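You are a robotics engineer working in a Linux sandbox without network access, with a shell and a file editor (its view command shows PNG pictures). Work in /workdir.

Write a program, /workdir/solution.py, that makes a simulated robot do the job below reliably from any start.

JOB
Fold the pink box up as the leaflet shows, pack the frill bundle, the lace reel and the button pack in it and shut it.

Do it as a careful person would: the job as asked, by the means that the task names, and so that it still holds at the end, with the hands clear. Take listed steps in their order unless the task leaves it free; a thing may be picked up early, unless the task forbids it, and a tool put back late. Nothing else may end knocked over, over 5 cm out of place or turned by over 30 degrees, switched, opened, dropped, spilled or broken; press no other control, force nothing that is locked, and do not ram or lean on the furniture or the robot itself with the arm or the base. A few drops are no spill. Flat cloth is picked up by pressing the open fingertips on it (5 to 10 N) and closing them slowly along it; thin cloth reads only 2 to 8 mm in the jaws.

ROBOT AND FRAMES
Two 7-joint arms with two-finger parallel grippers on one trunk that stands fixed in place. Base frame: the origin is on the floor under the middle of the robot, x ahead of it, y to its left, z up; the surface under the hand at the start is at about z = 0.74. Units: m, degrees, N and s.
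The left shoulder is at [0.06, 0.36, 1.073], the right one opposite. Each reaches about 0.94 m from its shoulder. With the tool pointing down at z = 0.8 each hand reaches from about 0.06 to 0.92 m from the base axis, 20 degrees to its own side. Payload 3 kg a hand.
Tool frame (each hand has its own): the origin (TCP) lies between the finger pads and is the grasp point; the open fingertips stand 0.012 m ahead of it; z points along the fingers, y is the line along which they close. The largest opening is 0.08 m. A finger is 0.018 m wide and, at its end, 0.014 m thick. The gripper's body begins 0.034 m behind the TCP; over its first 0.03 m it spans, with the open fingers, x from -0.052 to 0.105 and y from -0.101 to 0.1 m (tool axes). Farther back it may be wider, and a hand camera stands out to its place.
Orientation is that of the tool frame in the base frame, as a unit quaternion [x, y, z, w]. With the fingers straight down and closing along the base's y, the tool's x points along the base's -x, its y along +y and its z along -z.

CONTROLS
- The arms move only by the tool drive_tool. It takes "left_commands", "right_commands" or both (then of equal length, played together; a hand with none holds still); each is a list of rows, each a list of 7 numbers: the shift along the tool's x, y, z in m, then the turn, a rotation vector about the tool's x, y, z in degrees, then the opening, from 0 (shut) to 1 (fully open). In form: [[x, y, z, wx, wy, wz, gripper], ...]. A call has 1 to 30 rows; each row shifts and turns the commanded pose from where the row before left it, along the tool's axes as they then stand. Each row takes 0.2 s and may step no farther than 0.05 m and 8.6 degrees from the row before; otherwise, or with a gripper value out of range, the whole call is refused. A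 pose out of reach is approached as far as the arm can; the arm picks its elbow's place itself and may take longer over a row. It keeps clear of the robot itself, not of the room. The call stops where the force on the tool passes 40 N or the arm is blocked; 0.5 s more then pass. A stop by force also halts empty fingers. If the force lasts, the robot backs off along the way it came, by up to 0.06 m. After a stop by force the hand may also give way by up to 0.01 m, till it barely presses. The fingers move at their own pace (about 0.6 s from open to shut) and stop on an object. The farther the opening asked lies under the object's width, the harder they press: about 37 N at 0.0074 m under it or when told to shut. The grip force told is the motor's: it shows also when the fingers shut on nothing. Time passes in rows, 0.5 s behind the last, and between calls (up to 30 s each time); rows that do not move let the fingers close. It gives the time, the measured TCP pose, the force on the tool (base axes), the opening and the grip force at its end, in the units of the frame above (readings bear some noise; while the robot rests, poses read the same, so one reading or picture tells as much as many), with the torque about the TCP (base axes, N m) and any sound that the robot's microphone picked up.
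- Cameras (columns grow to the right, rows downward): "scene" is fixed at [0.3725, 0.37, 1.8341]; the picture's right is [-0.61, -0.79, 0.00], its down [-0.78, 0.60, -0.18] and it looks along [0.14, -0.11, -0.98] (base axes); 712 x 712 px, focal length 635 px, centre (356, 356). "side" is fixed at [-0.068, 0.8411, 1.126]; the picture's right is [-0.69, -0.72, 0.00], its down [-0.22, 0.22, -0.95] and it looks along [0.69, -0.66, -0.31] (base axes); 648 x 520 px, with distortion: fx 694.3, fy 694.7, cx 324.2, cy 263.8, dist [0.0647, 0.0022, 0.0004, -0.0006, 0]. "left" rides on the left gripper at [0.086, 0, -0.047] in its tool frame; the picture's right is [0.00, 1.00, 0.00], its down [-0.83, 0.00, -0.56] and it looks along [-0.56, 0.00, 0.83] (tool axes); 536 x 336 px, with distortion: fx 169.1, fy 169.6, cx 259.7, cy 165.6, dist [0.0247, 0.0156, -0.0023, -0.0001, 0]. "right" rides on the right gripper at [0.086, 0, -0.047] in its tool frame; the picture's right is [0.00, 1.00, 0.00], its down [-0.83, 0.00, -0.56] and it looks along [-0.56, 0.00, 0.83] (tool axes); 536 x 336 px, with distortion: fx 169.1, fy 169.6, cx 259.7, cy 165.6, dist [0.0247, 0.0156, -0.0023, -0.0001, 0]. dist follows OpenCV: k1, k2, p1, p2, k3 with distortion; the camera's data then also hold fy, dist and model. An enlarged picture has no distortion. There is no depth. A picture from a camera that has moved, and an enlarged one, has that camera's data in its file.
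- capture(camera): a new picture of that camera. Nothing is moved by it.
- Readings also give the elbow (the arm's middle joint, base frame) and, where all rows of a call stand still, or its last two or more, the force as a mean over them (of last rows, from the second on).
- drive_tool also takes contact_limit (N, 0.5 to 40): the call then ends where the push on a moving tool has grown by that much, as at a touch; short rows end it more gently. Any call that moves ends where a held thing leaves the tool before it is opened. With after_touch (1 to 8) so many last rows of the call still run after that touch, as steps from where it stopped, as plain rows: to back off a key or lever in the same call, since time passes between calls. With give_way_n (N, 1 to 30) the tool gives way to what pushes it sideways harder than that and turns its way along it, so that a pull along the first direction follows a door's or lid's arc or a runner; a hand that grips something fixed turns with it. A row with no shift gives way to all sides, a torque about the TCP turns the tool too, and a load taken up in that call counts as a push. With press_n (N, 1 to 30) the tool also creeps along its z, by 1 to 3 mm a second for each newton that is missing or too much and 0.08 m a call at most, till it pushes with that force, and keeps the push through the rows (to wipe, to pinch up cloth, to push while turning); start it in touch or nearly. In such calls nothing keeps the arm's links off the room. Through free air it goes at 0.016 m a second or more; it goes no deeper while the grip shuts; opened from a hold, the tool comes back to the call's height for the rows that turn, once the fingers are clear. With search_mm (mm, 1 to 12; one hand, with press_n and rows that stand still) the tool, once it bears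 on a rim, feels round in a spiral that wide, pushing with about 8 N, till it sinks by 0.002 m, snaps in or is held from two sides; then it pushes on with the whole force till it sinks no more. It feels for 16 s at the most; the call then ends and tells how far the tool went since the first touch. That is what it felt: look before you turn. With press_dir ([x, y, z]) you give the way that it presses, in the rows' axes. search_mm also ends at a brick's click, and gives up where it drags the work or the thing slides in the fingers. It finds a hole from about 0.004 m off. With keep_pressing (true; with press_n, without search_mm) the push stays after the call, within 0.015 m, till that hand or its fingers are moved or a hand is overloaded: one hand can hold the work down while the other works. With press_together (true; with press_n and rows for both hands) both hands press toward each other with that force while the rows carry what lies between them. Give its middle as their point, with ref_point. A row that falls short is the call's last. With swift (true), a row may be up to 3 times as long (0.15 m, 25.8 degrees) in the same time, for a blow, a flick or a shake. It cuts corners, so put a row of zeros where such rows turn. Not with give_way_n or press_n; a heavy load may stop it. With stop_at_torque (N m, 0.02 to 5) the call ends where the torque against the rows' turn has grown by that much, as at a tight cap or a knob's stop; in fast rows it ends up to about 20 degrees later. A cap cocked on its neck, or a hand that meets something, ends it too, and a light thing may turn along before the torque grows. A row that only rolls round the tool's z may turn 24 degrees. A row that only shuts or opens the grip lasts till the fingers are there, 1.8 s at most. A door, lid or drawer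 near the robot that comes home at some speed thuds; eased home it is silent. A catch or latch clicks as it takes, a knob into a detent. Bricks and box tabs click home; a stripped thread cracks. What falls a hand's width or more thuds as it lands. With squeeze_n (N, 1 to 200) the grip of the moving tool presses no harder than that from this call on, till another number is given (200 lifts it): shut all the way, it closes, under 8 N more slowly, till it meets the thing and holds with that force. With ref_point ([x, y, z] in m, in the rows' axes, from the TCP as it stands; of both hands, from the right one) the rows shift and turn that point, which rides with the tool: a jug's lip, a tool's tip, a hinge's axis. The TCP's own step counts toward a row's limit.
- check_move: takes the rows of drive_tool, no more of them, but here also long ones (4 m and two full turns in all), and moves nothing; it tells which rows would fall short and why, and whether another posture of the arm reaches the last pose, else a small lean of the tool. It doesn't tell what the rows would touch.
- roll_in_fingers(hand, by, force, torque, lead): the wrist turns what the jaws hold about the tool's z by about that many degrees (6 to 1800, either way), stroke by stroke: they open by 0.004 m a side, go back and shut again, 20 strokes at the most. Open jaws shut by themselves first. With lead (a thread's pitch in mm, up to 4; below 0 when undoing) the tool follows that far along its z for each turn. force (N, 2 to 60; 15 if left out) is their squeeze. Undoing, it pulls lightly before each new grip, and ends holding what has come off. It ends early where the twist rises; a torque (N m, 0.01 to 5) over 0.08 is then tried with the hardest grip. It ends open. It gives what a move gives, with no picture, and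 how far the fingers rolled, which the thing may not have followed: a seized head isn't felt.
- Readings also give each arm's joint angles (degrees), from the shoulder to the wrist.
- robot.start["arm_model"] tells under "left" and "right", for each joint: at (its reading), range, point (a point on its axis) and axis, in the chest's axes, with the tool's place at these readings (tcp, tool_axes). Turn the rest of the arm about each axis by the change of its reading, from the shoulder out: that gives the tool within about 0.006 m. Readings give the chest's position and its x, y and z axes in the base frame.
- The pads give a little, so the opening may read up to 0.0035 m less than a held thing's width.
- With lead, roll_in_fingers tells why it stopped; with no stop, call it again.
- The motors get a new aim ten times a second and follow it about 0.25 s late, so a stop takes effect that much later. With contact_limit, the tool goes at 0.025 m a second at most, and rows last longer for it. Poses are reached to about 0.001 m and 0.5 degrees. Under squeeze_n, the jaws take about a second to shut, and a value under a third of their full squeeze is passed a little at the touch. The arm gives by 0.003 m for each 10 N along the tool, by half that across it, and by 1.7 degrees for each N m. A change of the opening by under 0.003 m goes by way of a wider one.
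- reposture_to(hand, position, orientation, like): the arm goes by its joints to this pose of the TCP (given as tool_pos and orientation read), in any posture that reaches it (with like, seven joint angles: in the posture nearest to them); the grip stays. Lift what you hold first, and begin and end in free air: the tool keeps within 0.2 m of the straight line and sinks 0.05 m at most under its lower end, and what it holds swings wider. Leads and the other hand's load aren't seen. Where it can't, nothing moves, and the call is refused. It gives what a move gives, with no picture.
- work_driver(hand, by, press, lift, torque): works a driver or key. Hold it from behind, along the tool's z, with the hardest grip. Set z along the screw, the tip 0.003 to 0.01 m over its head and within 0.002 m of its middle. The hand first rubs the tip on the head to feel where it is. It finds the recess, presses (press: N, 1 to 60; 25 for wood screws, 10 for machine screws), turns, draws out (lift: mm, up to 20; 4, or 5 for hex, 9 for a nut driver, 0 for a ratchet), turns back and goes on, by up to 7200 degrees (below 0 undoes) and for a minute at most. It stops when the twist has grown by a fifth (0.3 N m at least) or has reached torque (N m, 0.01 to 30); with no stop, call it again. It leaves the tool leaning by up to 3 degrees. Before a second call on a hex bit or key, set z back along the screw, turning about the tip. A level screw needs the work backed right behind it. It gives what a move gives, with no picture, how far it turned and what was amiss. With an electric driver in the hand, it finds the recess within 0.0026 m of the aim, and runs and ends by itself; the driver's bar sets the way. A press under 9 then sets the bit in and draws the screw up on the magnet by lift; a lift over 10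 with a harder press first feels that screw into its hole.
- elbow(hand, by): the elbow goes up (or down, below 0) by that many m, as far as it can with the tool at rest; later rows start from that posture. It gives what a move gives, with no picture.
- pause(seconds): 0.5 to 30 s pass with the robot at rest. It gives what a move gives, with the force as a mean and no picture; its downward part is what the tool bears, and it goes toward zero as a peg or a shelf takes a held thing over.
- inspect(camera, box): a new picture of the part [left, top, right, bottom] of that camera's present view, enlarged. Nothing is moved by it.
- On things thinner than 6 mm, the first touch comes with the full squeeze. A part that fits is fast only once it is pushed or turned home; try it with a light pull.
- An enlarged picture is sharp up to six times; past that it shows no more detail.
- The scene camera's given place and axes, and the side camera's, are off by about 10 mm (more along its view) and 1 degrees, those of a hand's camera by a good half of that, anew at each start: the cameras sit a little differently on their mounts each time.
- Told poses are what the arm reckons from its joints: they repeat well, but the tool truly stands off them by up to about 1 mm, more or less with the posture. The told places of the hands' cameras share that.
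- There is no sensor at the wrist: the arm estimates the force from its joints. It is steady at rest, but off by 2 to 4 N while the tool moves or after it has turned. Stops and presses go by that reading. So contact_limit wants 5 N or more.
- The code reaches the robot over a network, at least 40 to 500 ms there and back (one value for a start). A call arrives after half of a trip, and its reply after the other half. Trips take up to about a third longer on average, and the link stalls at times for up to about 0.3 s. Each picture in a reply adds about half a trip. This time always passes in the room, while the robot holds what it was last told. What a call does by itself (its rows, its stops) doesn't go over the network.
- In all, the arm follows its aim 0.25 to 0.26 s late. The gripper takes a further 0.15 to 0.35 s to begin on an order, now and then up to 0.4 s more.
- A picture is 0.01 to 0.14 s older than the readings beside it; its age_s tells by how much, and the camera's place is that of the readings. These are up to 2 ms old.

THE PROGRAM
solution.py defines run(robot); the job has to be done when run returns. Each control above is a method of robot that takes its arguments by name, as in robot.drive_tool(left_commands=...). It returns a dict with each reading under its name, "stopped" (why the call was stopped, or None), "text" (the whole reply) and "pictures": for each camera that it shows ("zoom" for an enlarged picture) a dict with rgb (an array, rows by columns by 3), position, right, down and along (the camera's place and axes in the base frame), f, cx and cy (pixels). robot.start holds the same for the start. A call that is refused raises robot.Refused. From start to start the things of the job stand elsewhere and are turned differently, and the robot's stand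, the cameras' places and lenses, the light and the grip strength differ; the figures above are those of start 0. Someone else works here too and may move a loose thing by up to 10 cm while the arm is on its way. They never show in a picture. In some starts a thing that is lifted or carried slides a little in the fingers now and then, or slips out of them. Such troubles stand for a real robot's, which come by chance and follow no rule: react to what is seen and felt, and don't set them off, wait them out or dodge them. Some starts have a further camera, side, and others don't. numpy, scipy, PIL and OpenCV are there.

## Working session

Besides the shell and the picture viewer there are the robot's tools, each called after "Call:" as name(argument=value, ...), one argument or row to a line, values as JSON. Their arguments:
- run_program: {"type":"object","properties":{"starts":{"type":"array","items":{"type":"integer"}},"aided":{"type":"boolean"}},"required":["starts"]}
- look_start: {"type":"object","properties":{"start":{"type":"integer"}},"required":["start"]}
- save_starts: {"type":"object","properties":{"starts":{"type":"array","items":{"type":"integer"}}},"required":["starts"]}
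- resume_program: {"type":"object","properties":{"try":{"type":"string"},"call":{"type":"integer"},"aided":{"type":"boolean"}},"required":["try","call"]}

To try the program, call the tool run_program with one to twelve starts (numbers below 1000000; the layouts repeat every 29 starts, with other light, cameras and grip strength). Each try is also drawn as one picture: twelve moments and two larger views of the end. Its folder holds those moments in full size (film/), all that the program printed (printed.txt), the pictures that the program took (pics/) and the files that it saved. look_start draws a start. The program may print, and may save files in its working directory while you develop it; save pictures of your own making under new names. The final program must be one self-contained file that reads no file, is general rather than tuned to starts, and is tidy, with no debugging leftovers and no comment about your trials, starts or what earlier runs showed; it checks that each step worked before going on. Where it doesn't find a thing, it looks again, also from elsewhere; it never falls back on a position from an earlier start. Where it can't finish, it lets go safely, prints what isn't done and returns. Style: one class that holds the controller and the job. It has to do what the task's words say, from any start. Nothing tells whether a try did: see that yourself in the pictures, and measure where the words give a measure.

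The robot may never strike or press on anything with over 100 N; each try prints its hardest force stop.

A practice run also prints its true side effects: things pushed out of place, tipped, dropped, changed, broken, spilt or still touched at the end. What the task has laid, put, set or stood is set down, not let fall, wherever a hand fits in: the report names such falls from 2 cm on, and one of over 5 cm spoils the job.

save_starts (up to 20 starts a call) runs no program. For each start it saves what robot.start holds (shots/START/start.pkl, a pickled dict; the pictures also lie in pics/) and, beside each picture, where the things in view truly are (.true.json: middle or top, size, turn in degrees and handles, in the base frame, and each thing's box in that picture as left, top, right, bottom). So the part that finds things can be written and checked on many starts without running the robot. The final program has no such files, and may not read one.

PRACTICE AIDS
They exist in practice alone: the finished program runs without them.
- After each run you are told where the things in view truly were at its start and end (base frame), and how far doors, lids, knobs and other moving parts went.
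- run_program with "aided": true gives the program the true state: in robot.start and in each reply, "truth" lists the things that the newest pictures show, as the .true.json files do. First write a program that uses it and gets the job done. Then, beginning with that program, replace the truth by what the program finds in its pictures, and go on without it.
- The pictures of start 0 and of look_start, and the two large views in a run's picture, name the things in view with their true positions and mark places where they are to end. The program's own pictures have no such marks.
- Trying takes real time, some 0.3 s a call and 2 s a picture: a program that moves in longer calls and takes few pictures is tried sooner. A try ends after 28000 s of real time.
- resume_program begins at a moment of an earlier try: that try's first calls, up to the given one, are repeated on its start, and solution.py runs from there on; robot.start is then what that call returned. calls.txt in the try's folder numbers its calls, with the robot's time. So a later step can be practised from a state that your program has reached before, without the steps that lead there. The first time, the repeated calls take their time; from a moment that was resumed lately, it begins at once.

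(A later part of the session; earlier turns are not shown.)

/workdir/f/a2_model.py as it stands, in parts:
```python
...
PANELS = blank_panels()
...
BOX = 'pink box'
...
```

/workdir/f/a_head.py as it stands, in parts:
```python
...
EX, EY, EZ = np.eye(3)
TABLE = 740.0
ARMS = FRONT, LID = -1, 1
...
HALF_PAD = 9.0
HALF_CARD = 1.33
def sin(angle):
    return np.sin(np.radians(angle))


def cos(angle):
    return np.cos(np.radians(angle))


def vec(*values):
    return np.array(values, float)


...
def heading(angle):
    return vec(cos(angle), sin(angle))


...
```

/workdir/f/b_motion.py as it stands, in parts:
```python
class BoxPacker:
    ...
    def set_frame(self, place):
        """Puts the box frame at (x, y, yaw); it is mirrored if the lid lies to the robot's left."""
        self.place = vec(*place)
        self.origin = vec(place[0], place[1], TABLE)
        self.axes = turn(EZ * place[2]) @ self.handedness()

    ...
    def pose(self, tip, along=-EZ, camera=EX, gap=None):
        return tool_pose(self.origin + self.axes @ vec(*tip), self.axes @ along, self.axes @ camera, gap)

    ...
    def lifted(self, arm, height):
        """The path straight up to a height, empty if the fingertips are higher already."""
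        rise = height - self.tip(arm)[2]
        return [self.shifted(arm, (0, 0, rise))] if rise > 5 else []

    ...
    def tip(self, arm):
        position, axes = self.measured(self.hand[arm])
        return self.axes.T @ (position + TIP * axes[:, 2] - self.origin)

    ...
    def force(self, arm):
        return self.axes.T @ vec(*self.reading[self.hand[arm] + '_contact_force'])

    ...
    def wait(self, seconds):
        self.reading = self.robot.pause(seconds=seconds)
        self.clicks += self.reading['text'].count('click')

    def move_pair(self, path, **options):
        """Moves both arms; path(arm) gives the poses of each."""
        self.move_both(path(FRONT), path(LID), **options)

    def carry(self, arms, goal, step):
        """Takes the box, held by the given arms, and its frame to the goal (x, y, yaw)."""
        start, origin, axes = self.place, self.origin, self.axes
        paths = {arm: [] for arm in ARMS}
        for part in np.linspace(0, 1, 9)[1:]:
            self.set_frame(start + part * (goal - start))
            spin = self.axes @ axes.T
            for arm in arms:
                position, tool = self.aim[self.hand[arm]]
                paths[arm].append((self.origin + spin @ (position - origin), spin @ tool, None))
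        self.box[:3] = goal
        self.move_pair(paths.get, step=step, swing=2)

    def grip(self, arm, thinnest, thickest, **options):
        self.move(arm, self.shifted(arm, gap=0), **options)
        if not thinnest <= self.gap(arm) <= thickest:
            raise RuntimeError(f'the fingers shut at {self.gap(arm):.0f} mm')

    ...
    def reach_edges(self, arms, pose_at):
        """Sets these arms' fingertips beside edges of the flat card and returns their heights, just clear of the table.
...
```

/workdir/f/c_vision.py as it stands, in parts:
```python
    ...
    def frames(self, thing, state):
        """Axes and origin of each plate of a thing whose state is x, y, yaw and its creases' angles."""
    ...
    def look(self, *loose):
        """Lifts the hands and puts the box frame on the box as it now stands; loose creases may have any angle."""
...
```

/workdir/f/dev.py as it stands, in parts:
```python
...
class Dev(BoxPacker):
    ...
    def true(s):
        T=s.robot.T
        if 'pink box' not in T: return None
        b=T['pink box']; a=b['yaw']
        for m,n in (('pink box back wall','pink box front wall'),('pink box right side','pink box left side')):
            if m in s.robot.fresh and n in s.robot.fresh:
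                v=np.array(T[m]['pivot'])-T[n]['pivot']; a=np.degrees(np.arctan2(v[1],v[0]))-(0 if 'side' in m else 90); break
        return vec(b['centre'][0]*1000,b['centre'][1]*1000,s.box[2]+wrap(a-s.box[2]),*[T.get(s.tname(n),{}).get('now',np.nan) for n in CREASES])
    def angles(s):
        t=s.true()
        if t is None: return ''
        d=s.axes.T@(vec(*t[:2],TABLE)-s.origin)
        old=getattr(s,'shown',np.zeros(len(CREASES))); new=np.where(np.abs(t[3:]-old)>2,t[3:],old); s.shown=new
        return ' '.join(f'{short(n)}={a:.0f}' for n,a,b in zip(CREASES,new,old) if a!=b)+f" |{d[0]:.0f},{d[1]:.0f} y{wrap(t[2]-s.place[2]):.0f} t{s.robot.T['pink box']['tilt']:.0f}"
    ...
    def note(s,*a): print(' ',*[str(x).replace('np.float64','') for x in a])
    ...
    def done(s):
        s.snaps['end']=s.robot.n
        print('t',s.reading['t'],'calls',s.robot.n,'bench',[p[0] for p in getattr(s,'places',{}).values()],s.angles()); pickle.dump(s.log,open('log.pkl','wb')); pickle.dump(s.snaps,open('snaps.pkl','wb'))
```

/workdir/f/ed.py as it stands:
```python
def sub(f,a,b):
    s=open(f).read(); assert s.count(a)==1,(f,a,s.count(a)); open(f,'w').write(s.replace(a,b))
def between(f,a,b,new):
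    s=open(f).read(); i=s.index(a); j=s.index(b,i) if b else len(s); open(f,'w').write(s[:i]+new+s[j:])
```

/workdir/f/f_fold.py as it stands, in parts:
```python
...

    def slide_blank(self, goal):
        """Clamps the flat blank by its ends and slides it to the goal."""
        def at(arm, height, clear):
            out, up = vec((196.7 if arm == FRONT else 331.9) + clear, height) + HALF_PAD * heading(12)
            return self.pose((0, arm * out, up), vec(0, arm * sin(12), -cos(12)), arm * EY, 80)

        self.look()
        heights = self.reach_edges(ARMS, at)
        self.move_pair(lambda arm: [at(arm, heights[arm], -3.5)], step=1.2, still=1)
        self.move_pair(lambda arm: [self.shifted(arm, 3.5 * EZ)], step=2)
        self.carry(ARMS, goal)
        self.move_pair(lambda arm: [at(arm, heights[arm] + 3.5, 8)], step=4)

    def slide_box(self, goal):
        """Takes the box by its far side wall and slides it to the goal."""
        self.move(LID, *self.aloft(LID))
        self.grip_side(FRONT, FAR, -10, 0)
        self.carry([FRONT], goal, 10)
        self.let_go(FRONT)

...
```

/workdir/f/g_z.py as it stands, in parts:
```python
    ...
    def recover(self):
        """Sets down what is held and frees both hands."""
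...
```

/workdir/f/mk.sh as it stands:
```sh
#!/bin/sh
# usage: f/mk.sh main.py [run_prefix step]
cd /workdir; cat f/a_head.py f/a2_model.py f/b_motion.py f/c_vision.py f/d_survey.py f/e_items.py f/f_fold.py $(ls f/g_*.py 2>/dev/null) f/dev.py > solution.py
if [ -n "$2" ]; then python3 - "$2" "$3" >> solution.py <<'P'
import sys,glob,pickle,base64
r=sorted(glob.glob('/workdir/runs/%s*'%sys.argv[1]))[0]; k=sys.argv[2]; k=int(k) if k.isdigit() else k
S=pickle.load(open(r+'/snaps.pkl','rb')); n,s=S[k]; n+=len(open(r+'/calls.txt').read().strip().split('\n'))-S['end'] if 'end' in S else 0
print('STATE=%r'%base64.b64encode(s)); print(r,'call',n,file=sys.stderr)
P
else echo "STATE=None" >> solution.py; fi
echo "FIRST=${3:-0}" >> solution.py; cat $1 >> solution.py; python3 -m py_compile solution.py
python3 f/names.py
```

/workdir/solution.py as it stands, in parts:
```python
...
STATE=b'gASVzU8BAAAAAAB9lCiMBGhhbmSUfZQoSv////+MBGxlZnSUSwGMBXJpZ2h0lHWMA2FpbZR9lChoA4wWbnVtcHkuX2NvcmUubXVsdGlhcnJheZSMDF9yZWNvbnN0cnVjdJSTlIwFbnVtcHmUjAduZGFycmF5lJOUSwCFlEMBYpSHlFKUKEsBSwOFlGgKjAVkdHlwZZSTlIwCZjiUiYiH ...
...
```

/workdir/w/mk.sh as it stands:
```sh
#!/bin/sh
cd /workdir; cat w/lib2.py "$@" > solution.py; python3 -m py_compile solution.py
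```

Call:
resume_program(
  try="072_start2",
  call=31,
  aided=true,
)

```text
start 2: the program ran to its end; ended at 391 s after 144 calls; force stops 5, the hardest at 40 N; side effects: none; picture: runs/079_start2/film.png
truly, at the start (base frame, m): pink box middle [0.623, 0.076, 0.741], turned -167.0 degrees; frill bundle middle [0.584, 0.382, 0.75], turned -86.0 degrees; pink box inside top [0.623, 0.074, 0.743], turned -167.0 degrees; lace reel middle [0.452, -0.215, 0.75], turned 50.0 degrees; button pack middle [0.633, -0.432, 0.75], turned -31.0 degrees; pink box right lid wing middle [0.558, -0.16, 0.741], turned to 0.0 degrees (shut 90.0, open 0.0); pink box right back ear middle [0.523, -0.058, 0.741], turned to 0.0 degrees (shut 90.0, open 0.0); pink box lid middle [0.672, -0.13, 0.741], turned to 0.0 degrees (shut 90.0, open 0.0); pink box lid flap middle [0.694, -0.226, 0.741], turned to 0.0 degrees (shut 90.0, open 0.0); pink box back wall middle [0.648, -0.03, 0.741], turned to -0.0 degrees (shut 90.0, open 0.0); pink box inner wall middle [0.584, 0.239, 0.741], turned to -0.0 degrees (shut 90.0, open 0.0); pink box wall top middle [0.591, 0.21, 0.741], turned to -0.0 degrees (shut 90.0, open 0.0); pink box right side middle [0.498, 0.046, 0.741], turned to 0.0 degrees (shut 90.0, open 0.0); pink box front wall middle [0.598, 0.181, 0.741], turned to -0.0 degrees (shut 90.0, open 0.0); pink box right front ear middle [0.474, 0.151, 0.741], turned to -0.0 degrees (shut 90.0, open 0.0); pink box left front ear middle [0.723, 0.21, 0.741], turned to -0.0 degrees (shut 90.0, open 0.0)
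truly, at the end (base frame, m): pink box middle [0.524, 0.039, 0.742], turned -179.0 degrees; frill bundle middle [0.584, 0.382, 0.75], turned -86.0 degrees; pink box inside top [0.524, 0.037, 0.743], turned -179.0 degrees; lace reel middle [0.459, -0.464, 0.75], turned 49.0 degrees; button pack middle [0.633, -0.432, 0.75], turned -31.0 degrees; pink box inner wall middle [0.521, 0.207, 0.742], turned to 1.0 degrees (shut 90.0, open 0.0); pink box wall top middle [0.522, 0.177, 0.742], turned to 0.9 degrees (shut 90.0, open 0.0); pink box lid flap middle [0.528, -0.271, 0.742], turned to -0.0 degrees (shut 90.0, open 0.0); pink box front wall middle [0.522, 0.147, 0.742], turned to -0.3 degrees (shut 90.0, open 0.0); pink box lid middle [0.527, -0.172, 0.742], turned to -0.0 degrees (shut 90.0, open 0.0); pink box left front ear middle [0.65, 0.148, 0.742], turned to 0.1 degrees (shut 90.0, open 0.0); pink box right lid wing middle [0.409, -0.177, 0.742], turned to 0.1 degrees (shut 90.0, open 0.0); pink box right front ear middle [0.394, 0.145, 0.742], turned to 0.1 degrees (shut 90.0, open 0.0); pink box left lid wing middle [0.644, -0.174, 0.742], turned to 0.2 degrees (shut 90.0, open 0.0); pink box left side middle [0.652, 0.041, 0.742], turned to 0.2 degrees (shut 90.0, open 0.0); pink box back wall middle [0.525, -0.069, 0.741], turned to 0.1 degrees (shut 90.0, open 0.0)
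truly, parts that move: pink box right lid wing turns from 90 (shut) to 0 (open) degrees: 0 at the start, 0 to 0.2 on the way, 0.1 at the end; pink box right back ear turns from 90 (shut) to 0 (open) degrees: 0 at the start, 0 to 1.3 on the way, 1.3 at the end; pink box lid turns from 90 (shut) to 0 (open) degrees: 0 at the start, -0.1 to 1.9 on the way, -0 at the end; pink box lid flap turns from 90 (shut) to 0 (open) degrees: 0 at the start, -0.1 to 0.3 on the way, -0 at the end; pink box back wall turns from 90 (shut) to 0 (open) degrees: -0 at the start, -0 to 1.6 on the way, 0.1 at the end; pink box inner wall turns from 90 (shut) to 0 (open) degrees: -0 at the start, -0 to 2.5 on the way, 1 at the end; pink box wall top turns from 90 (shut) to 0 (open) degrees: -0 at the start, -0 to 2.9 on the way, 0.9 at the end; pink box right side turns from 90 (shut) to 0 (open) degrees: 0 at the start, 0 to 0.1 on the way, 0.1 at the end
  0 -3.5 5 2.5 [(1.1), (1.6)] [(0.6), (0.9)] [  0.9 -11.2   1.7] [ 1.8 10.9  4. ] [  3.5 -12.    1.7] [-0.   8.3  3.4]  |0,-1 y-0 t0
  0 -3.5 5 2.5 [(1.2), (1.3)] [(0.9), (1.1)] [  3.7 -11.    1.9] [0.5 7.9 3.7] [  0.8 -10.2   1.7] [3.1 7.1 4.3]  |54,-4 y-5 t0
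  STOP 30: F(22,-245,1) F(3,-6,1) g79.9 L(-100,288,2) F(2,4,5) g79.9  |-23,-44 y13 t0
    []
(0, -3.5, 5, 2.5) stopped in row 23 (left hand): the force on the to
  0 -3.5 5 2.5 [(0.8), (0.6)] [(1.9), (0.7)] [  1.5 -12.4   3.1] [ 2.  11.5  2.5] [  5.3 -10.1   0.2] [ 1.5 10.2  3.7]  |-1,-0 y0 t0
  -1.5 -3.5 5 2.5 [(-0.0), (0.4)] [(0.3), (0.4)] [  6.4 -12.4   4.5] [-0.2 14.3 11. ] [  3.8 -17.3   3.2] [-0.3 12.7  8.3]  |-15,-0 y-4 t0
  -1.5 -3.5 5 2.5 [(0.3), (0.4)] [(0.3), (0.4)] [  3.6 -14.1   3.8] [ 0.8 12.5  5.9] [ 0.2 -9.5  3.9] [3.4 9.2 5.9]  |37,-1 y-6 t0
  STOP 77: F(18,-260,1) F(4,-8,1) g79.9 L(-125,268,1) F(0,5,3) g79.5  |-36,-61 y15 t0
    []
(-1.5, -3.5, 5, 2.5) stopped in row 16 (left hand): the force on the to
  STOP 93: F(101,-142,1) F(5,-4,1) g79.9 L(-138,349,1) F(1,2,4) g79.9  |12,42 y26 t0
    []
(-1.5, -3.5, 5, 1.5) stopped in row 17 (left hand): the force on the to
  -1.5 -3.5 5 1.5 [(0.4), (0.3)] [(-0.0), (0.3)] [  3.1 -14.6   5.9] [2.8 9.6 6. ] [  5.8 -14.7   5.2] [-1.3  9.6  4.7]  |0,-1 y0 t0
  STOP 119: F(18,-180,2) F(2,-5,2) g79.9 L(192,344,2) F(2,2,4) g79.9  |87,18 y-18 t0
    []
(-1.5, -3.5, 12, 2.5) stopped in row 11 (right hand): the force on the t
  STOP 135: F(21,-242,2) F(5,-6,2) g79.9 L(-35,301,2) F(4,4,6) g79.9  |-1,-38 y6 t0
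    []
(-1.5, -3.5, 12, 2.5) stopped in row 6 (left hand): the force on the too
t 390.5 calls 144 bench [np.float64(515.0), np.float64(515.0), np.float64(515.0)]  |-2,-1 y0 t0
```

```bash
cd /workdir/f; cat > m2.py <<'E'
class D(Dev):
    def slide(s,goal,lift,clamp,lean0,lean1):
        def at(arm, height, clear, lean=lean0):
            out, up = vec((196.7 if arm == FRONT else 331.9) + clear, height) + HALF_PAD * heading(lean)
            return s.pose((0, arm * out, up), vec(0, arm * sin(lean), -cos(lean)), arm * EY, 80)
        t=s.true(); s.box[:3]=t[:3]; s.set_frame(t[:3])
        heights = s.reach_edges(ARMS, at)
        s.move_pair(lambda arm: [at(arm, heights[arm], clamp)], step=1.2, still=1)
        s.move_pair(lambda arm: [at(arm, heights[arm]+lift/2, clamp),at(arm, heights[arm]+lift, clamp-0.5,lean1)], step=2,swing=2)
        f0=[s.force(a)[1] for a in ARMS]; e=lambda:np.array([s.robot.T['pink box '+n]['centre'][2]*1000-TABLE for n in ('inner wall','lid flap')]); e0=e()
        s.carry(ARMS, goal,10)
        s.note(lift,clamp,lean0,lean1,np.array(f0),np.array([s.force(a)[1] for a in ARMS]),e0,e(),s.angles())
        s.move_pair(lambda arm: [at(arm, heights[arm]+lift/2, clamp),at(arm, heights[arm]+lift/2, 8),at(arm, 40, 8)], step=4)
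def run(robot):
    d=D(robot,STATE); d.look()
    G=[vec(515,30,180),vec(600,90,200),vec(520,0,175),vec(590,100,160)]
    for k,a in enumerate([(8,-3.5,4,0)]*6+[(10,-3.5,4,-6)]*6):
        try: d.slide(G[k%4],*a)
        except RuntimeError as e: print(a,str(e)[:50]); d.recover(); d.look()
    d.done()
E
./mk.sh f/m2.py 072_start2 2
```

```text
/workdir/runs/072_start2 call 31
```

Call:
resume_program(
  try="072_start2",
  call=31,
  aided=true,
)

```text
start 2: the program ran to its end; ended at 322 s after 119 calls; force stops 1, the hardest at 40 N; side effects: none; picture: runs/080_start2/film.png
truly, at the start (base frame, m): pink box middle [0.623, 0.076, 0.741], turned -167.0 degrees; frill bundle middle [0.584, 0.382, 0.75], turned -86.0 degrees; pink box inside top [0.623, 0.074, 0.743], turned -167.0 degrees; lace reel middle [0.452, -0.215, 0.75], turned 50.0 degrees; button pack middle [0.633, -0.432, 0.75], turned -31.0 degrees; pink box right lid wing middle [0.558, -0.16, 0.741], turned to 0.0 degrees (shut 90.0, open 0.0); pink box right back ear middle [0.523, -0.058, 0.741], turned to 0.0 degrees (shut 90.0, open 0.0); pink box lid middle [0.672, -0.13, 0.741], turned to 0.0 degrees (shut 90.0, open 0.0); pink box lid flap middle [0.694, -0.226, 0.741], turned to 0.0 degrees (shut 90.0, open 0.0); pink box back wall middle [0.648, -0.03, 0.741], turned to -0.0 degrees (shut 90.0, open 0.0); pink box inner wall middle [0.584, 0.239, 0.741], turned to -0.0 degrees (shut 90.0, open 0.0); pink box wall top middle [0.591, 0.21, 0.741], turned to -0.0 degrees (shut 90.0, open 0.0); pink box right side middle [0.498, 0.046, 0.741], turned to 0.0 degrees (shut 90.0, open 0.0); pink box front wall middle [0.598, 0.181, 0.741], turned to -0.0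 degrees (shut 90.0, open 0.0); pink box right front ear middle [0.474, 0.151, 0.741], turned to -0.0 degrees (shut 90.0, open 0.0); pink box left front ear middle [0.723, 0.21, 0.741], turned to -0.0 degrees (shut 90.0, open 0.0)
truly, at the end (base frame, m): pink box middle [0.591, 0.101, 0.742], turned 160.0 degrees; frill bundle middle [0.584, 0.382, 0.75], turned -86.0 degrees; pink box inside top [0.59, 0.1, 0.743], turned 160.0 degrees; lace reel middle [0.459, -0.464, 0.75], turned 49.0 degrees; button pack middle [0.633, -0.432, 0.75], turned -31.0 degrees; pink box lid flap middle [0.483, -0.189, 0.742], turned to 0.1 degrees (shut 90.0, open 0.0); pink box inner wall middle [0.649, 0.258, 0.743], turned to 1.0 degrees (shut 90.0, open 0.0); pink box wall top middle [0.639, 0.231, 0.742], turned to 0.9 degrees (shut 90.0, open 0.0); pink box front wall middle [0.628, 0.203, 0.742], turned to 0.2 degrees (shut 90.0, open 0.0); pink box lid middle [0.518, -0.097, 0.741], turned to 0.0 degrees (shut 90.0, open 0.0); pink box right front ear middle [0.508, 0.246, 0.742], turned to 0.1 degrees (shut 90.0, open 0.0); pink box left front ear middle [0.748, 0.158, 0.742], turned to 0.2 degrees (shut 90.0, open 0.0); pink box left lid wing middle [0.627, -0.141, 0.742], turned to 0.0 degrees (shut 90.0, open 0.0); pink box right lid wing middle [0.406, -0.059, 0.742], turned to 0.1 degrees (shut 90.0, open 0.0); pink scarf middle [0.845, 0.459, 0.758], its own corners [[0.884, 0.434, 0.741], [0.945, 0.54, 0.741], [0.75, 0.552, 0.741], [0.716, 0.391, 0.741]], 37% lying open; pink box back wall middle [0.553, 0.0, 0.742], turned to -0.0 degrees (shut 90.0, open 0.0)
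truly, parts that move: pink box right lid wing turns from 90 (shut) to 0 (open) degrees: 0 at the start, 0 to 0.1 on the way, 0.1 at the end; pink box right back ear turns from 90 (shut) to 0 (open) degrees: 0 at the start, 0 to 0.1 on the way, 0.1 at the end; pink box lid turns from 90 (shut) to 0 (open) degrees: 0 at the start, -0.1 to 1.9 on the way, 0 at the end; pink box lid flap turns from 90 (shut) to 0 (open) degrees: 0 at the start, -0.1 to 2.7 on the way, 0.1 at the end; pink box back wall turns from 90 (shut) to 0 (open) degrees: -0 at the start, -0.1 to 1.1 on the way, -0 at the end; pink box inner wall turns from 90 (shut) to 0 (open) degrees: -0 at the start, -0 to 3.2 on the way, 1 at the end; pink box wall top turns from 90 (shut) to 0 (open) degrees: -0 at the start, -0 to 3.2 on the way, 0.9 at the end; pink box right side turns from 90 (shut) to 0 (open) degrees: 0 at the start, 0 to 0.3 on the way, 0.2 at the end
  STOP 11: F(1,-217,9) F(4,-3,1) g79.9 L(-126,318,11) F(2,2,2) g79.9  |-46,-14 y13 t0
    []
(8, -3.5, 4, 0) stopped in row 10 (left hand): the force on the to
  8 -3.5 4 0 [-10.    7.8] [-4.2  2.7] [6. 9.] [4. 2.]  |46,24 y-7 t0
  8 -3.5 4 0 [-10.    8.5] [-10.8   7. ] [7. 8.] [6. 7.] wt=3 iw=3 fl=3 |1,-1 y0 t0
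  8 -3.5 4 0 [-10.7   7.1] [-9.5  8.4] [6. 8.] [7. 8.] fw=2 fl=0 |-1,-1 y-0 t0
  8 -3.5 4 0 [-10.2   9.2] [-10.3   7.3] [8. 7.] [6. 8.]  |1,-1 y-0 t0
  8 -3.5 4 0 [-10.9  11.4] [-5.   1.8] [7. 8.] [4. 2.]  |78,18 y-16 t0
  10 -3.5 4 -6 [-8.5  8.8] [-10.7   8.8] [ 8. 11.] [ 7. 10.]  |0,-1 y0 t0
  10 -3.5 4 -6 [-10.6   9.1] [-10.    6.9] [ 7. 10.] [ 7. 10.]  |0,-1 y-0 t0
  10 -3.5 4 -6 [-9.1  7.6] [-4.5  3.1] [9. 9.] [4. 2.] wt=1 |-13,-10 y-3 t0
  10 -3.5 4 -6 [-11.1   9.7] [-4.6 -1.9] [ 8. 11.] [4. 2.]  |71,17 y-19 t0
  10 -3.5 4 -6 [-10.1   7.6] [-9.5  7.3] [ 8. 10.] [ 7. 10.]  |1,-2 y0 t0
  10 -3.5 4 -6 [-10.7   7.4] [-9.4  8.5] [ 8. 10.] [ 7. 10.]  |0,-1 y-0 t0
t 321.6 calls 119 bench [np.float64(515.0), np.float64(515.0), np.float64(515.0)] fw=0 iw=1 |-1,-1 y-0 t0
```

```bash
cd /workdir/f; cat > m2.py <<'E'
class D(Dev):
    def over(s):
        t=s.true(); ax,o=s.frames(BOX,t); k=list(PANELS)
        z=[(ax[k.index(n)]@vec(0,y,0)+o[k.index(n)])[2]-TABLE+HALF_CARD for n,y in (('inner wall',-197),('flap',332))]
        return '%.1f,%.1f/%.0f'%(z[0]-s.tip(FRONT)[2],z[1]-s.tip(LID)[2],s.force(LID)[1]-s.force(FRONT)[1])
    def slide(s,goal,lift,clamp,lean0,lean1,hold):
        def at(arm, height, clear, lean=lean0):
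            out, up = vec((196.7 if arm == FRONT else 331.9) + clear, height) + HALF_PAD * heading(lean)
            return s.pose((0, arm * out, up), vec(0, arm * sin(lean), -cos(lean)), arm * EY, 80)
        t=s.true(); s.box[:3]=t[:3]; s.set_frame(t[:3])
        heights = s.reach_edges(ARMS, at)
        s.move_pair(lambda arm: [at(arm, heights[arm], clamp)], step=1.2, still=1); out=[s.over()]
        s.move_pair(lambda arm: [at(arm, heights[arm]+lift/2, clamp),at(arm, heights[arm]+lift, clamp-0.5,lean1)], step=2,swing=2); out+=[s.over()]
        try:
            for i in range(hold): s.wait(5); out+=[s.over()]
            out+=['go']
            start=s.place.copy(); origin,axes=s.origin,s.axes; held={a:s.aim[s.hand[a]] for a in ARMS}
            for part in np.linspace(0,1,7)[1:]:
                s.set_frame(start+part*(goal-start)); spin=s.axes@axes.T
                s.move_pair(lambda a:[(s.origin+spin@(held[a][0]-origin),spin@held[a][1],None)],step=10,swing=2); out+=[s.over()]
        finally: print(*out)
        s.move_pair(lambda arm: [at(arm, heights[arm]+lift/2, clamp),at(arm, heights[arm]+lift/2, 8),at(arm, 40, 8)], step=4)
def run(robot):
    d=D(robot,STATE); d.look()
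    G=[vec(515,30,180),vec(600,90,200),vec(520,0,175),vec(590,100,160)]
    for k,a in enumerate([(8,-3.5,4,0,5)]*3+[(8,-3.5,4,0,0)]*3+[(8,-1.5,4,0,0)]*3):
        try: d.slide(G[k%4],*a)
        except RuntimeError as e: print(a,str(e)[:50]); d.recover(); d.look()
    d.done()
E
./mk.sh f/m2.py 072_start2 2
```

```text
/workdir/runs/072_start2 call 31
```

Call:
resume_program(
  try="072_start2",
  call=31,
  aided=true,
)

```text
start 2: the program ran to its end; ended at 377 s after 144 calls; force stops 0; side effects: none; picture: runs/081_start2/film.png
truly, at the start (base frame, m): pink box middle [0.623, 0.076, 0.741], turned -167.0 degrees; frill bundle middle [0.584, 0.382, 0.75], turned -86.0 degrees; pink box inside top [0.623, 0.074, 0.743], turned -167.0 degrees; lace reel middle [0.452, -0.215, 0.75], turned 50.0 degrees; button pack middle [0.633, -0.432, 0.75], turned -31.0 degrees; pink box right lid wing middle [0.558, -0.16, 0.741], turned to 0.0 degrees (shut 90.0, open 0.0); pink box right back ear middle [0.523, -0.058, 0.741], turned to 0.0 degrees (shut 90.0, open 0.0); pink box lid middle [0.672, -0.13, 0.741], turned to 0.0 degrees (shut 90.0, open 0.0); pink box lid flap middle [0.694, -0.226, 0.741], turned to 0.0 degrees (shut 90.0, open 0.0); pink box back wall middle [0.648, -0.03, 0.741], turned to -0.0 degrees (shut 90.0, open 0.0); pink box inner wall middle [0.584, 0.239, 0.741], turned to -0.0 degrees (shut 90.0, open 0.0); pink box wall top middle [0.591, 0.21, 0.741], turned to -0.0 degrees (shut 90.0, open 0.0); pink box right side middle [0.498, 0.046, 0.741], turned to 0.0 degrees (shut 90.0, open 0.0); pink box front wall middle [0.598, 0.181, 0.741], turned to -0.0 degrees (shut 90.0, open 0.0); pink box right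 front ear middle [0.474, 0.151, 0.741], turned to -0.0 degrees (shut 90.0, open 0.0); pink box left front ear middle [0.723, 0.21, 0.741], turned to -0.0 degrees (shut 90.0, open 0.0)
truly, at the end (base frame, m): pink box middle [0.597, 0.099, 0.742], turned -173.0 degrees; frill bundle middle [0.584, 0.382, 0.75], turned -86.0 degrees; pink box inside top [0.597, 0.097, 0.743], turned -173.0 degrees; lace reel middle [0.459, -0.464, 0.75], turned 49.0 degrees; button pack middle [0.633, -0.432, 0.75], turned -31.0 degrees; pink box inner wall middle [0.576, 0.265, 0.743], turned to 0.4 degrees (shut 90.0, open 0.0); pink box wall top middle [0.58, 0.236, 0.742], turned to 0.6 degrees (shut 90.0, open 0.0); pink box front wall middle [0.584, 0.206, 0.742], turned to 0.8 degrees (shut 90.0, open 0.0); pink box right front ear middle [0.457, 0.19, 0.742], turned to 0.0 degrees (shut 90.0, open 0.0); pink box lid flap middle [0.635, -0.208, 0.742], turned to 0.0 degrees (shut 90.0, open 0.0); pink box right side middle [0.47, 0.083, 0.742], turned to 0.2 degrees (shut 90.0, open 0.0); pink box right lid wing middle [0.507, -0.128, 0.742], turned to 0.0 degrees (shut 90.0, open 0.0); pink box left front ear middle [0.711, 0.221, 0.742], turned to 0.1 degrees (shut 90.0, open 0.0); pink box lid middle [0.623, -0.111, 0.741], turned to 0.1 degrees (shut 90.0, open 0.0); pink box left side middle [0.724, 0.115, 0.742], turned to 0.2 degrees (shut 90.0, open 0.0); pink box right back ear middle [0.483, -0.024, 0.742], turned to 0.7 degrees (shut 90.0, open 0.0)
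truly, parts that move: pink box right lid wing turns from 90 (shut) to 0 (open) degrees: 0 at the start, 0 to 0 on the way, 0 at the end; pink box right back ear turns from 90 (shut) to 0 (open) degrees: 0 at the start, 0 to 0.8 on the way, 0.7 at the end; pink box lid turns from 90 (shut) to 0 (open) degrees: 0 at the start, 0 to 1.9 on the way, 0.1 at the end; pink box lid flap turns from 90 (shut) to 0 (open) degrees: 0 at the start, 0 to 0.3 on the way, 0 at the end; pink box back wall turns from 90 (shut) to 0 (open) degrees: -0 at the start, -0.1 to 1.3 on the way, -0.1 at the end; pink box inner wall turns from 90 (shut) to 0 (open) degrees: -0 at the start, -0 to 3 on the way, 0.4 at the end; pink box wall top turns from 90 (shut) to 0 (open) degrees: -0 at the start, -0 to 3 on the way, 0.6 at the end; pink box right side turns from 90 (shut) to 0 (open) degrees: 0 at the start, 0 to 0.2 on the way, 0.2 at the end
1.1,0.5/22 1.7,1.2/22 1.9,0.7/22 1.9,0.7/22 1.9,0.7/22 1.9,0.7/22 1.9,0.7/22 go 1.7,1.2/18 1.8,1.2/22 1.8,1.1/24 2.1,1.3/22 1.7,0.6/24 1.9,1.6/25
1.0,1.0/21 1.9,1.6/24 2.0,1.5/23 2.0,1.5/23 2.0,1.5/24 2.0,1.5/24 2.0,1.5/24 go 1.8,1.6/21 1.5,1.2/21 1.5,1.2/19 1.4,1.4/24 1.5,1.4/23 1.6,1.4/19
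0.8,0.5/21 1.4,1.0/21 1.3,1.3/20 1.3,1.3/21 1.3,1.3/21 1.4,0.8/21 1.4,0.8/21 go 1.1,1.1/21 0.9,0.7/20 1.1,0.9/20 1.1,0.9/22 1.2,1.0/23 1.0,1.2/20
0.9,0.8/21 1.2,1.7/21 go 1.3,1.3/20 1.4,1.7/22 1.4,1.8/20 1.4,1.8/18 1.1,1.5/17 0.6,1.3/19
1.0,0.9/19 -0.2,3.2/18 go -2.5,-2.8/4 -2.9,-2.8/6 -2.4,-2.8/6 -2.9,-3.0/8 -3.3,-2.4/5 -2.8,-6.4/4
1.2,0.8/20 2.0,1.1/20 go 1.1,1.9/19 1.1,1.1/18 1.2,1.1/19 1.0,0.5/21 1.0,0.7/20 0.9,0.3/21
0.4,0.7/11 -4.7,-6.9/2 go -4.4,-6.8/5 -4.7,-6.7/6 -4.6,-6.6/6 -4.5,-6.9/5 -4.5,-6.9/6 -4.6,-5.9/4
0.9,0.7/12 -2.4,5.0/14 go -2.0,3.9/16 -3.7,-6.3/7 -3.9,-6.5/5 -3.6,-6.3/6 -3.8,-6.2/7 -4.0,-6.0/5
0.4,0.5/14 -4.6,-7.0/6 go -3.8,-6.5/5 -4.0,-6.5/6 -4.1,-6.7/5 -4.0,-6.8/6 -3.8,-6.6/5 -4.0,-6.1/5
t 377.1 calls 144 bench [np.float64(515.0), np.float64(515.0), np.float64(515.0)]  |-82,-69 y7 t0
```

```bash
cd /workdir/f; cat > m2.py <<'E'
class D(Dev):
    def over(s):
        t=s.true(); ax,o=s.frames(BOX,t); k=list(PANELS)
        z=[(ax[k.index(n)]@vec(0,y,0)+o[k.index(n)])[2]-TABLE+HALF_CARD for n,y in (('inner wall',-197),('flap',332))]
        return '%.1f,%.1f/%.0f'%(z[0]-s.tip(FRONT)[2],z[1]-s.tip(LID)[2],s.force(LID)[1]-s.force(FRONT)[1])
    def slide(s,goal,lift,clamp,lean,step):
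        def at(arm, height, clear):
            out, up = vec((196.7 if arm == FRONT else 331.9) + clear, height) + HALF_PAD * heading(lean)
            return s.pose((0, arm * out, up), vec(0, arm * sin(lean), -cos(lean)), arm * EY, 80)
        t=s.true(); s.box[:3]=t[:3]; s.set_frame(t[:3])
        heights = s.reach_edges(ARMS, at); out=[]
        try:
            s.move_pair(lambda arm: [at(arm, heights[arm], -1),at(arm, heights[arm]-2, -1),at(arm, heights[arm]-2, clamp)], step=1.2, still=1); out=[s.over()]
            s.move_pair(lambda arm: [at(arm, heights[arm]+lift, clamp)], step=1.5); out+=[s.over()]
            s.carry(ARMS,goal,step); out+=[s.over()]
        finally: print(lift,clamp,lean,step,*out,s.angles().split('|')[1])
        s.move_pair(lambda arm: [at(arm, heights[arm]+lift, 8),at(arm, 40, 8)], step=4)
def run(robot):
    d=D(robot,STATE); d.look()
    G=[vec(515,30,180),vec(600,90,200),vec(520,0,175),vec(590,100,160)]
    for k,a in enumerate([(6,-5,2,5)]*8+[(6,-3.5,2,5)]*6):
        try: d.slide(G[k%4],*a)
        except RuntimeError as e: print(a,str(e)[:50]); d.recover(); d.look()
    d.done()
E
./mk.sh f/m2.py 072_start2 2
```

```text
/workdir/runs/072_start2 call 31
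```

Call:
resume_program(
  try="072_start2",
  call=31,
  aided=true,
)

```text
start 2: the program ran to its end; ended at 456 s after 170 calls; force stops 4, the hardest at 40 N; side effects: none; picture: runs/082_start2/film.png
truly, at the start (base frame, m): pink box middle [0.623, 0.076, 0.741], turned -167.0 degrees; frill bundle middle [0.584, 0.382, 0.75], turned -86.0 degrees; pink box inside top [0.623, 0.074, 0.743], turned -167.0 degrees; lace reel middle [0.452, -0.215, 0.75], turned 50.0 degrees; button pack middle [0.633, -0.432, 0.75], turned -31.0 degrees; pink box right lid wing middle [0.558, -0.16, 0.741], turned to 0.0 degrees (shut 90.0, open 0.0); pink box right back ear middle [0.523, -0.058, 0.741], turned to 0.0 degrees (shut 90.0, open 0.0); pink box lid middle [0.672, -0.13, 0.741], turned to 0.0 degrees (shut 90.0, open 0.0); pink box lid flap middle [0.694, -0.226, 0.741], turned to 0.0 degrees (shut 90.0, open 0.0); pink box back wall middle [0.648, -0.03, 0.741], turned to -0.0 degrees (shut 90.0, open 0.0); pink box inner wall middle [0.584, 0.239, 0.741], turned to -0.0 degrees (shut 90.0, open 0.0); pink box wall top middle [0.591, 0.21, 0.741], turned to -0.0 degrees (shut 90.0, open 0.0); pink box right side middle [0.498, 0.046, 0.741], turned to 0.0 degrees (shut 90.0, open 0.0); pink box front wall middle [0.598, 0.181, 0.741], turned to -0.0 degrees (shut 90.0, open 0.0); pink box right front ear middle [0.474, 0.151, 0.741], turned to -0.0 degrees (shut 90.0, open 0.0); pink box left front ear middle [0.723, 0.21, 0.741], turned to -0.0 degrees (shut 90.0, open 0.0)
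truly, at the end (base frame, m): pink box middle [0.599, 0.091, 0.742], turned -160.0 degrees; frill bundle middle [0.584, 0.382, 0.75], turned -86.0 degrees; pink box inside top [0.599, 0.09, 0.743], turned -160.0 degrees; lace reel middle [0.501, -0.38, 0.75], turned 50.0 degrees; button pack middle [0.633, -0.432, 0.75], turned -31.0 degrees; pink box lid flap middle [0.704, -0.2, 0.742], turned to 0.1 degrees (shut 90.0, open 0.0); pink box inner wall middle [0.542, 0.249, 0.744], turned to 1.3 degrees (shut 90.0, open 0.0); pink box wall top middle [0.552, 0.221, 0.743], turned to 1.2 degrees (shut 90.0, open 0.0); pink box front wall middle [0.562, 0.193, 0.742], turned to 0.9 degrees (shut 90.0, open 0.0); pink box lid middle [0.671, -0.108, 0.741], turned to 0.0 degrees (shut 90.0, open 0.0); pink box left front ear middle [0.683, 0.236, 0.742], turned to 0.0 degrees (shut 90.0, open 0.0); pink box right front ear middle [0.442, 0.149, 0.742], turned to 0.0 degrees (shut 90.0, open 0.0); pink box left lid wing middle [0.782, -0.071, 0.742], turned to 0.0 degrees (shut 90.0, open 0.0); pink box right lid wing middle [0.561, -0.151, 0.741], turned to 0.0 degrees (shut 90.0, open 0.0); pink box back wall middle [0.636, -0.011, 0.742], turned to -0.0 degrees (shut 90.0, open 0.0); pink box left side middle [0.719, 0.135, 0.742], turned to 0.1 degrees (shut 90.0, open 0.0)
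truly, parts that move: pink box right lid wing turns from 90 (shut) to 0 (open) degrees: 0 at the start, 0 to 0 on the way, 0 at the end; pink box right back ear turns from 90 (shut) to 0 (open) degrees: 0 at the start, 0 to 0.7 on the way, 0.7 at the end; pink box lid turns from 90 (shut) to 0 (open) degrees: 0 at the start, 0 to 2 on the way, 0 at the end; pink box lid flap turns from 90 (shut) to 0 (open) degrees: 0 at the start, -0.1 to 0.3 on the way, 0.1 at the end; pink box back wall turns from 90 (shut) to 0 (open) degrees: -0 at the start, -0 to 0.9 on the way, -0 at the end; pink box inner wall turns from 90 (shut) to 0 (open) degrees: -0 at the start, -0 to 3.2 on the way, 1.3 at the end; pink box wall top turns from 90 (shut) to 0 (open) degrees: -0 at the start, -0.1 to 3 on the way, 1.2 at the end; pink box right side turns from 90 (shut) to 0 (open) degrees: 0 at the start, 0 to 0.2 on the way, 0.2 at the end
  STOP 11: F(0,-218,6) F(3,-4,1) g79.9 L(-112,321,7) F(1,1,4) g79.9  |-41,-13 y12 t0
    []
6 -5 2 5 2.1,1.7/29 2.1,1.8/23 -41,-13 y12 t0
(6, -5, 2, 5) stopped in row 18 (left hand): the force on the to
6 -5 2 5 2.4,2.0/24 2.1,2.1/24 2.3,1.8/26 0,0 y-0 t0
  STOP 37: F(11,-260,6) F(2,-3,1) g79.9 L(-189,251,8) F(3,3,5) g79.9 fw=0 |-63,-66 y22 t0
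    []
6 -5 2 5 2.2,1.7/25 1.8,2.1/23 -63,-66 y22 t0
(6, -5, 2, 5) stopped in row 10 (left hand): the force on the to
6 -5 2 5 2.0,2.0/24 2.2,2.2/24 2.3,1.6/28 0,-1 y-0 t0
6 -5 2 5 1.5,1.7/34 1.8,1.8/29 -1.4,-4.8/7 -32,-21 y-7 t0
6 -5 2 5 2.0,2.0/31 2.1,1.7/27 2.3,2.1/27 0,0 y-0 t0
  STOP 84: F(12,-263,6) F(3,-4,1) g79.9 L(-192,245,8) F(3,3,2) g79.9  |-64,-69 y22 t0
    []
6 -5 2 5 2.0,1.9/24 2.1,2.0/24 -64,-69 y22 t0
(6, -5, 2, 5) stopped in row 9 (left hand): the force on the too
6 -5 2 5 2.2,1.9/25 2.0,1.7/25 2.4,2.1/24 0,-1 y-0 t0
6 -3.5 2 5 2.0,2.1/19 0.0,3.3/19 -2.1,-2.3/5 -53,-44 y-13 t0
6 -3.5 2 5 2.0,2.0/22 1.9,2.0/21 2.3,1.7/18 1,-0 y-0 t0
  STOP 131: F(12,-262,5) F(3,-3,1) g79.9 L(-185,249,7) F(1,1,5) g79.9  |-62,-66 y21 t0
    []
6 -3.5 2 5 2.1,2.1/22 -0.2,4.0/19 -62,-66 y21 t0
(6, -3.5, 2, 5) stopped in row 10 (left hand): the force on the to
6 -3.5 2 5 2.2,2.0/19 -0.4,3.8/20 -0.9,4.8/18 0,-1 y0 t1
6 -3.5 2 5 2.0,2.1/17 -1.6,5.3/17 -2.5,-0.7/7 -56,-47 y-14 t0
6 -3.5 2 5 2.1,2.1/18 -0.6,4.2/17 1.7,1.8/16 1,-1 y-0 t0
t 455.5 calls 170 bench [np.float64(515.0), np.float64(515.0), np.float64(515.0)]  |1,-1 y-0 t0
```

```bash
cd /workdir/f; python3 - <<'E'
s=open('m2.py').read()
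s=s[:s.index('def run')]+'''def run(robot):
    d=D(robot,STATE); d.look()
    def at(arm): return d.pose((0, arm * ((196.7 if arm == FRONT else 331.9)+4), 14), vec(0, arm * sin(2), -cos(2)), arm * EY, 80)
    for a,b in ((d.place.copy(),vec(515,30,180)),(vec(600,90,200),vec(520,0,175))):
        d.set_frame(a); d.move_pair(lambda arm:[at(arm)])
        try: d.carry(ARMS,b,5); print('air ok')
        except RuntimeError as e: print('air',e)
    G=[vec(565,65,180),vec(640,90,195),vec(570,30,178),vec(630,100,165)]
    for k,a in enumerate([(6,-5,5,5)]*12):
        try: d.slide(G[k%4],*a)
        except RuntimeError as e: print(a,str(e)[:50]); d.recover(); d.look()
    d.done()
'''
open('m2.py','w').write(s)
E
./mk.sh f/m2.py 072_start2 2
```

```text
/workdir/runs/072_start2 call 31
```

Call:
resume_program(
  try="072_start2",
  call=31,
  aided=true,
)

```text
start 2: the program ran to its end; ended at 412 s after 149 calls; force stops 3, the hardest at 40 N; side effects: none; picture: runs/083_start2/film.png
truly, at the start (base frame, m): pink box middle [0.623, 0.076, 0.741], turned -167.0 degrees; frill bundle middle [0.584, 0.382, 0.75], turned -86.0 degrees; pink box inside top [0.623, 0.074, 0.743], turned -167.0 degrees; lace reel middle [0.452, -0.215, 0.75], turned 50.0 degrees; button pack middle [0.633, -0.432, 0.75], turned -31.0 degrees; pink box right lid wing middle [0.558, -0.16, 0.741], turned to 0.0 degrees (shut 90.0, open 0.0); pink box right back ear middle [0.523, -0.058, 0.741], turned to 0.0 degrees (shut 90.0, open 0.0); pink box lid middle [0.672, -0.13, 0.741], turned to 0.0 degrees (shut 90.0, open 0.0); pink box lid flap middle [0.694, -0.226, 0.741], turned to 0.0 degrees (shut 90.0, open 0.0); pink box back wall middle [0.648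, -0.03, 0.741], turned to -0.0 degrees (shut 90.0, open 0.0); pink box inner wall middle [0.584, 0.239, 0.741], turned to -0.0 degrees (shut 90.0, open 0.0); pink box wall top middle [0.591, 0.21, 0.741], turned to -0.0 degrees (shut 90.0, open 0.0); pink box right side middle [0.498, 0.046, 0.741], turned to 0.0 degrees (shut 90.0, open 0.0); pink box front wall middle [0.598, 0.181, 0.741], turned to -0.0 degrees (shut 90.0, open 0.0); pink box right front ear middle [0.474, 0.151, 0.741], turned to -0.0 degrees (shut 90.0, open 0.0); pink box left front ear middle [0.723, 0.21, 0.741], turned to -0.0 degrees (shut 90.0, open 0.0)
truly, at the end (base frame, m): pink box middle [0.63, 0.101, 0.742], turned 165.0 degrees; frill bundle middle [0.495, 0.352, 0.75], turned -84.0 degrees; pink box inside top [0.629, 0.099, 0.743], turned 165.0 degrees; lace reel middle [0.501, -0.38, 0.75], turned 50.0 degrees; button pack middle [0.633, -0.432, 0.75], turned -31.0 degrees; pink box lid flap middle [0.549, -0.198, 0.742], turned to 0.4 degrees (shut 90.0, open 0.0); pink box inner wall middle [0.674, 0.262, 0.744], turned to 1.2 degrees (shut 90.0, open 0.0); pink box wall top middle [0.666, 0.234, 0.742], turned to 1.3 degrees (shut 90.0, open 0.0); pink box front wall middle [0.658, 0.205, 0.742], turned to 0.9 degrees (shut 90.0, open 0.0); pink box lid middle [0.575, -0.103, 0.741], turned to 0.0 degrees (shut 90.0, open 0.0); pink box left front ear middle [0.781, 0.171, 0.742], turned to 0.3 degrees (shut 90.0, open 0.0); pink box right front ear middle [0.534, 0.238, 0.742], turned to 0.0 degrees (shut 90.0, open 0.0); pink box left lid wing middle [0.687, -0.137, 0.742], turned to 0.1 degrees (shut 90.0, open 0.0); pink box right lid wing middle [0.46, -0.076, 0.742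], turned to 0.0 degrees (shut 90.0, open 0.0); pink scarf middle [0.845, 0.459, 0.758], its own corners [[0.884, 0.434, 0.741], [0.945, 0.54, 0.741], [0.75, 0.552, 0.741], [0.716, 0.391, 0.741]], 37% lying open; pink box back wall middle [0.601, -0.004, 0.742], turned to -0.0 degrees (shut 90.0, open 0.0)
truly, parts that move: pink box right lid wing turns from 90 (shut) to 0 (open) degrees: 0 at the start, 0 to 0 on the way, 0 at the end; pink box right back ear turns from 90 (shut) to 0 (open) degrees: 0 at the start, 0 to 0.2 on the way, 0.2 at the end; pink box lid turns from 90 (shut) to 0 (open) degrees: 0 at the start, 0 to 1.9 on the way, 0 at the end; pink box lid flap turns from 90 (shut) to 0 (open) degrees: 0 at the start, -0.1 to 1.5 on the way, 0.4 at the end; pink box back wall turns from 90 (shut) to 0 (open) degrees: -0 at the start, -0.1 to 0.4 on the way, -0 at the end; pink box inner wall turns from 90 (shut) to 0 (open) degrees: -0 at the start, -0 to 3.4 on the way, 1.2 at the end; pink box wall top turns from 90 (shut) to 0 (open) degrees: -0 at the start, -0.1 to 3.2 on the way, 1.3 at the end; pink box right side turns from 90 (shut) to 0 (open) degrees: 0 at the start, 0 to 0.3 on the way, 0.3 at the end
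air ok
air ok
6 -5 5 5 1.3,1.6/24 1.6,1.4/24 2.1,1.6/26 0,-1 y0 t0
6 -5 5 5 1.5,1.5/27 1.5,1.7/26 1.8,1.2/23 1,-1 y-0 t0
  STOP 37: F(0,-231,7) F(4,-4,2) g79.9 L(-119,301,9) F(1,2,2) g79.9 wt=1 iw=1 |-45,-31 y12 t0
    []
6 -5 5 5 1.5,1.2/29 1.6,1.1/25 -45,-31 y12 t0
(6, -5, 5, 5) stopped in row 14 (left hand): the force on the to
6 -5 5 5 1.6,1.4/24 1.6,1.5/24 1.8,1.5/23 -1,-1 y0 t0
6 -5 5 5 1.4,1.5/25 1.6,1.2/25 -2.3,-4.6/6 -33,-12 y-7 t0
6 -5 5 5 1.5,1.4/24 1.6,1.2/22 1.8,1.3/21 1,-1 y0 t0
  STOP 83: F(-1,-233,7) F(4,-4,2) g79.9 L(-117,302,8) F(2,3,2) g79.9  |-43,-29 y12 t0
    []
6 -5 5 5 1.4,1.5/24 1.7,1.4/22 -43,-29 y12 t0
(6, -5, 5, 5) stopped in row 14 (left hand): the force on the to
6 -5 5 5 1.5,1.7/22 1.6,1.7/22 1.5,1.7/25 -1,-1 y-0 t0
6 -5 5 5 1.4,1.7/24 1.7,1.7/24 -1.4,-4.5/7 -36,-8 y-6 t0
6 -5 5 5 1.6,1.5/26 1.8,1.5/25 1.8,1.4/23 0,0 y-0 t0
  STOP 130: F(0,-228,7) F(3,-3,1) g79.9 L(-116,303,8) F(1,2,2) g79.9 fw=0 |-43,-25 y12 t0
    []
6 -5 5 5 1.7,1.5/24 1.7,1.4/23 -43,-25 y12 t0
(6, -5, 5, 5) stopped in row 14 (left hand): the force on the to
6 -5 5 5 1.6,1.4/21 1.6,1.4/20 1.6,1.3/20 0,-1 y0 t0
t 412.0 calls 149 bench [np.float64(515.0), np.float64(515.0), np.float64(515.0)]  |0,-1 y-0 t0
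```

```bash
cd /workdir/f; cat > e.py <<'E'
from ed import *
between('b_motion.py','    def carry(','    def grip(','''    def carry(self, arms, goal):
        """Takes the box, held by the given arms, and its frame to the goal (x, y, yaw); the arms keep in step."""
        start, origin, axes = self.place, self.origin, self.axes
        rows = int(np.linalg.norm(goal[:2] - start[:2]) / 9 + abs(goal[2] - start[2]) / 2) + 1
        paths = {arm: [] for arm in ARMS}
        for part in np.arange(1, rows + 1) / rows:
            self.set_frame(start + part * (goal - start))
            spin = self.axes @ axes.T
            for arm in arms:
                position, tool = self.aim[self.hand[arm]]
                paths[arm].append((self.origin + spin @ (position - origin), spin @ tool, None))
        self.box[:3] = goal
        self.move_pair(paths.get)

''')
sub('f_fold.py','self.carry([FRONT], goal, 10)','self.carry([FRONT], goal)')
between('f_fold.py','    def slide_blank(','    def slide_box(','''    def slide_blank(self, goal):
        """Clamps the flat blank by its ends, lifts them a little and slides it to the goal."""
        def at(arm, height, clear):
            out, up = vec((196.7 if arm == FRONT else 331.9) + clear, height) + HALF_PAD * heading(3)
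            return self.pose((0, arm * out, up), vec(0, arm * sin(3), -cos(3)), arm * EY, 80)

        self.look()
        heights = self.reach_edges(ARMS, at)
        self.move_pair(lambda arm: [at(arm, heights[arm], -4.5)], step=1.2, still=1)
        self.move_pair(lambda arm: [at(arm, heights[arm] + 7, -4.5)], step=1.5)
        self.carry(ARMS, goal)
        self.move_pair(lambda arm: [at(arm, heights[arm] + 7, 8)], step=4)

''')
E
python3 e.py; cat ed.py; cat > m2.py <<'E'
class D(Dev):
    def look(s,*a):
        t=s.true(); s.box[:3]=t[:3]; s.set_frame(t[:3]); s.move_pair(lambda arm:s.lifted(arm,60))
def run(robot):
    d=D(robot,STATE); Dev.look(d)
    G=[vec(515,30,180),vec(600,90,200),vec(520,0,175),vec(590,100,160)]
    for k in range(10):
        try: d.slide_blank(G[k%4]); print(d.angles())
        except RuntimeError as e: print(str(e)[:50]); d.recover(); Dev.look(d)
    d.done()
E
./mk.sh f/m2.py 072_start2 2
```

```text
def sub(f,a,b):
    s=open(f).read(); assert s.count(a)==1,(f,a,s.count(a)); open(f,'w').write(s.replace(a,b))
def between(f,a,b,new):
    s=open(f).read(); i=s.index(a); j=s.index(b,i) if b else len(s); open(f,'w').write(s[:i]+new+s[j:])/workdir/runs/072_start2 call 31
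```

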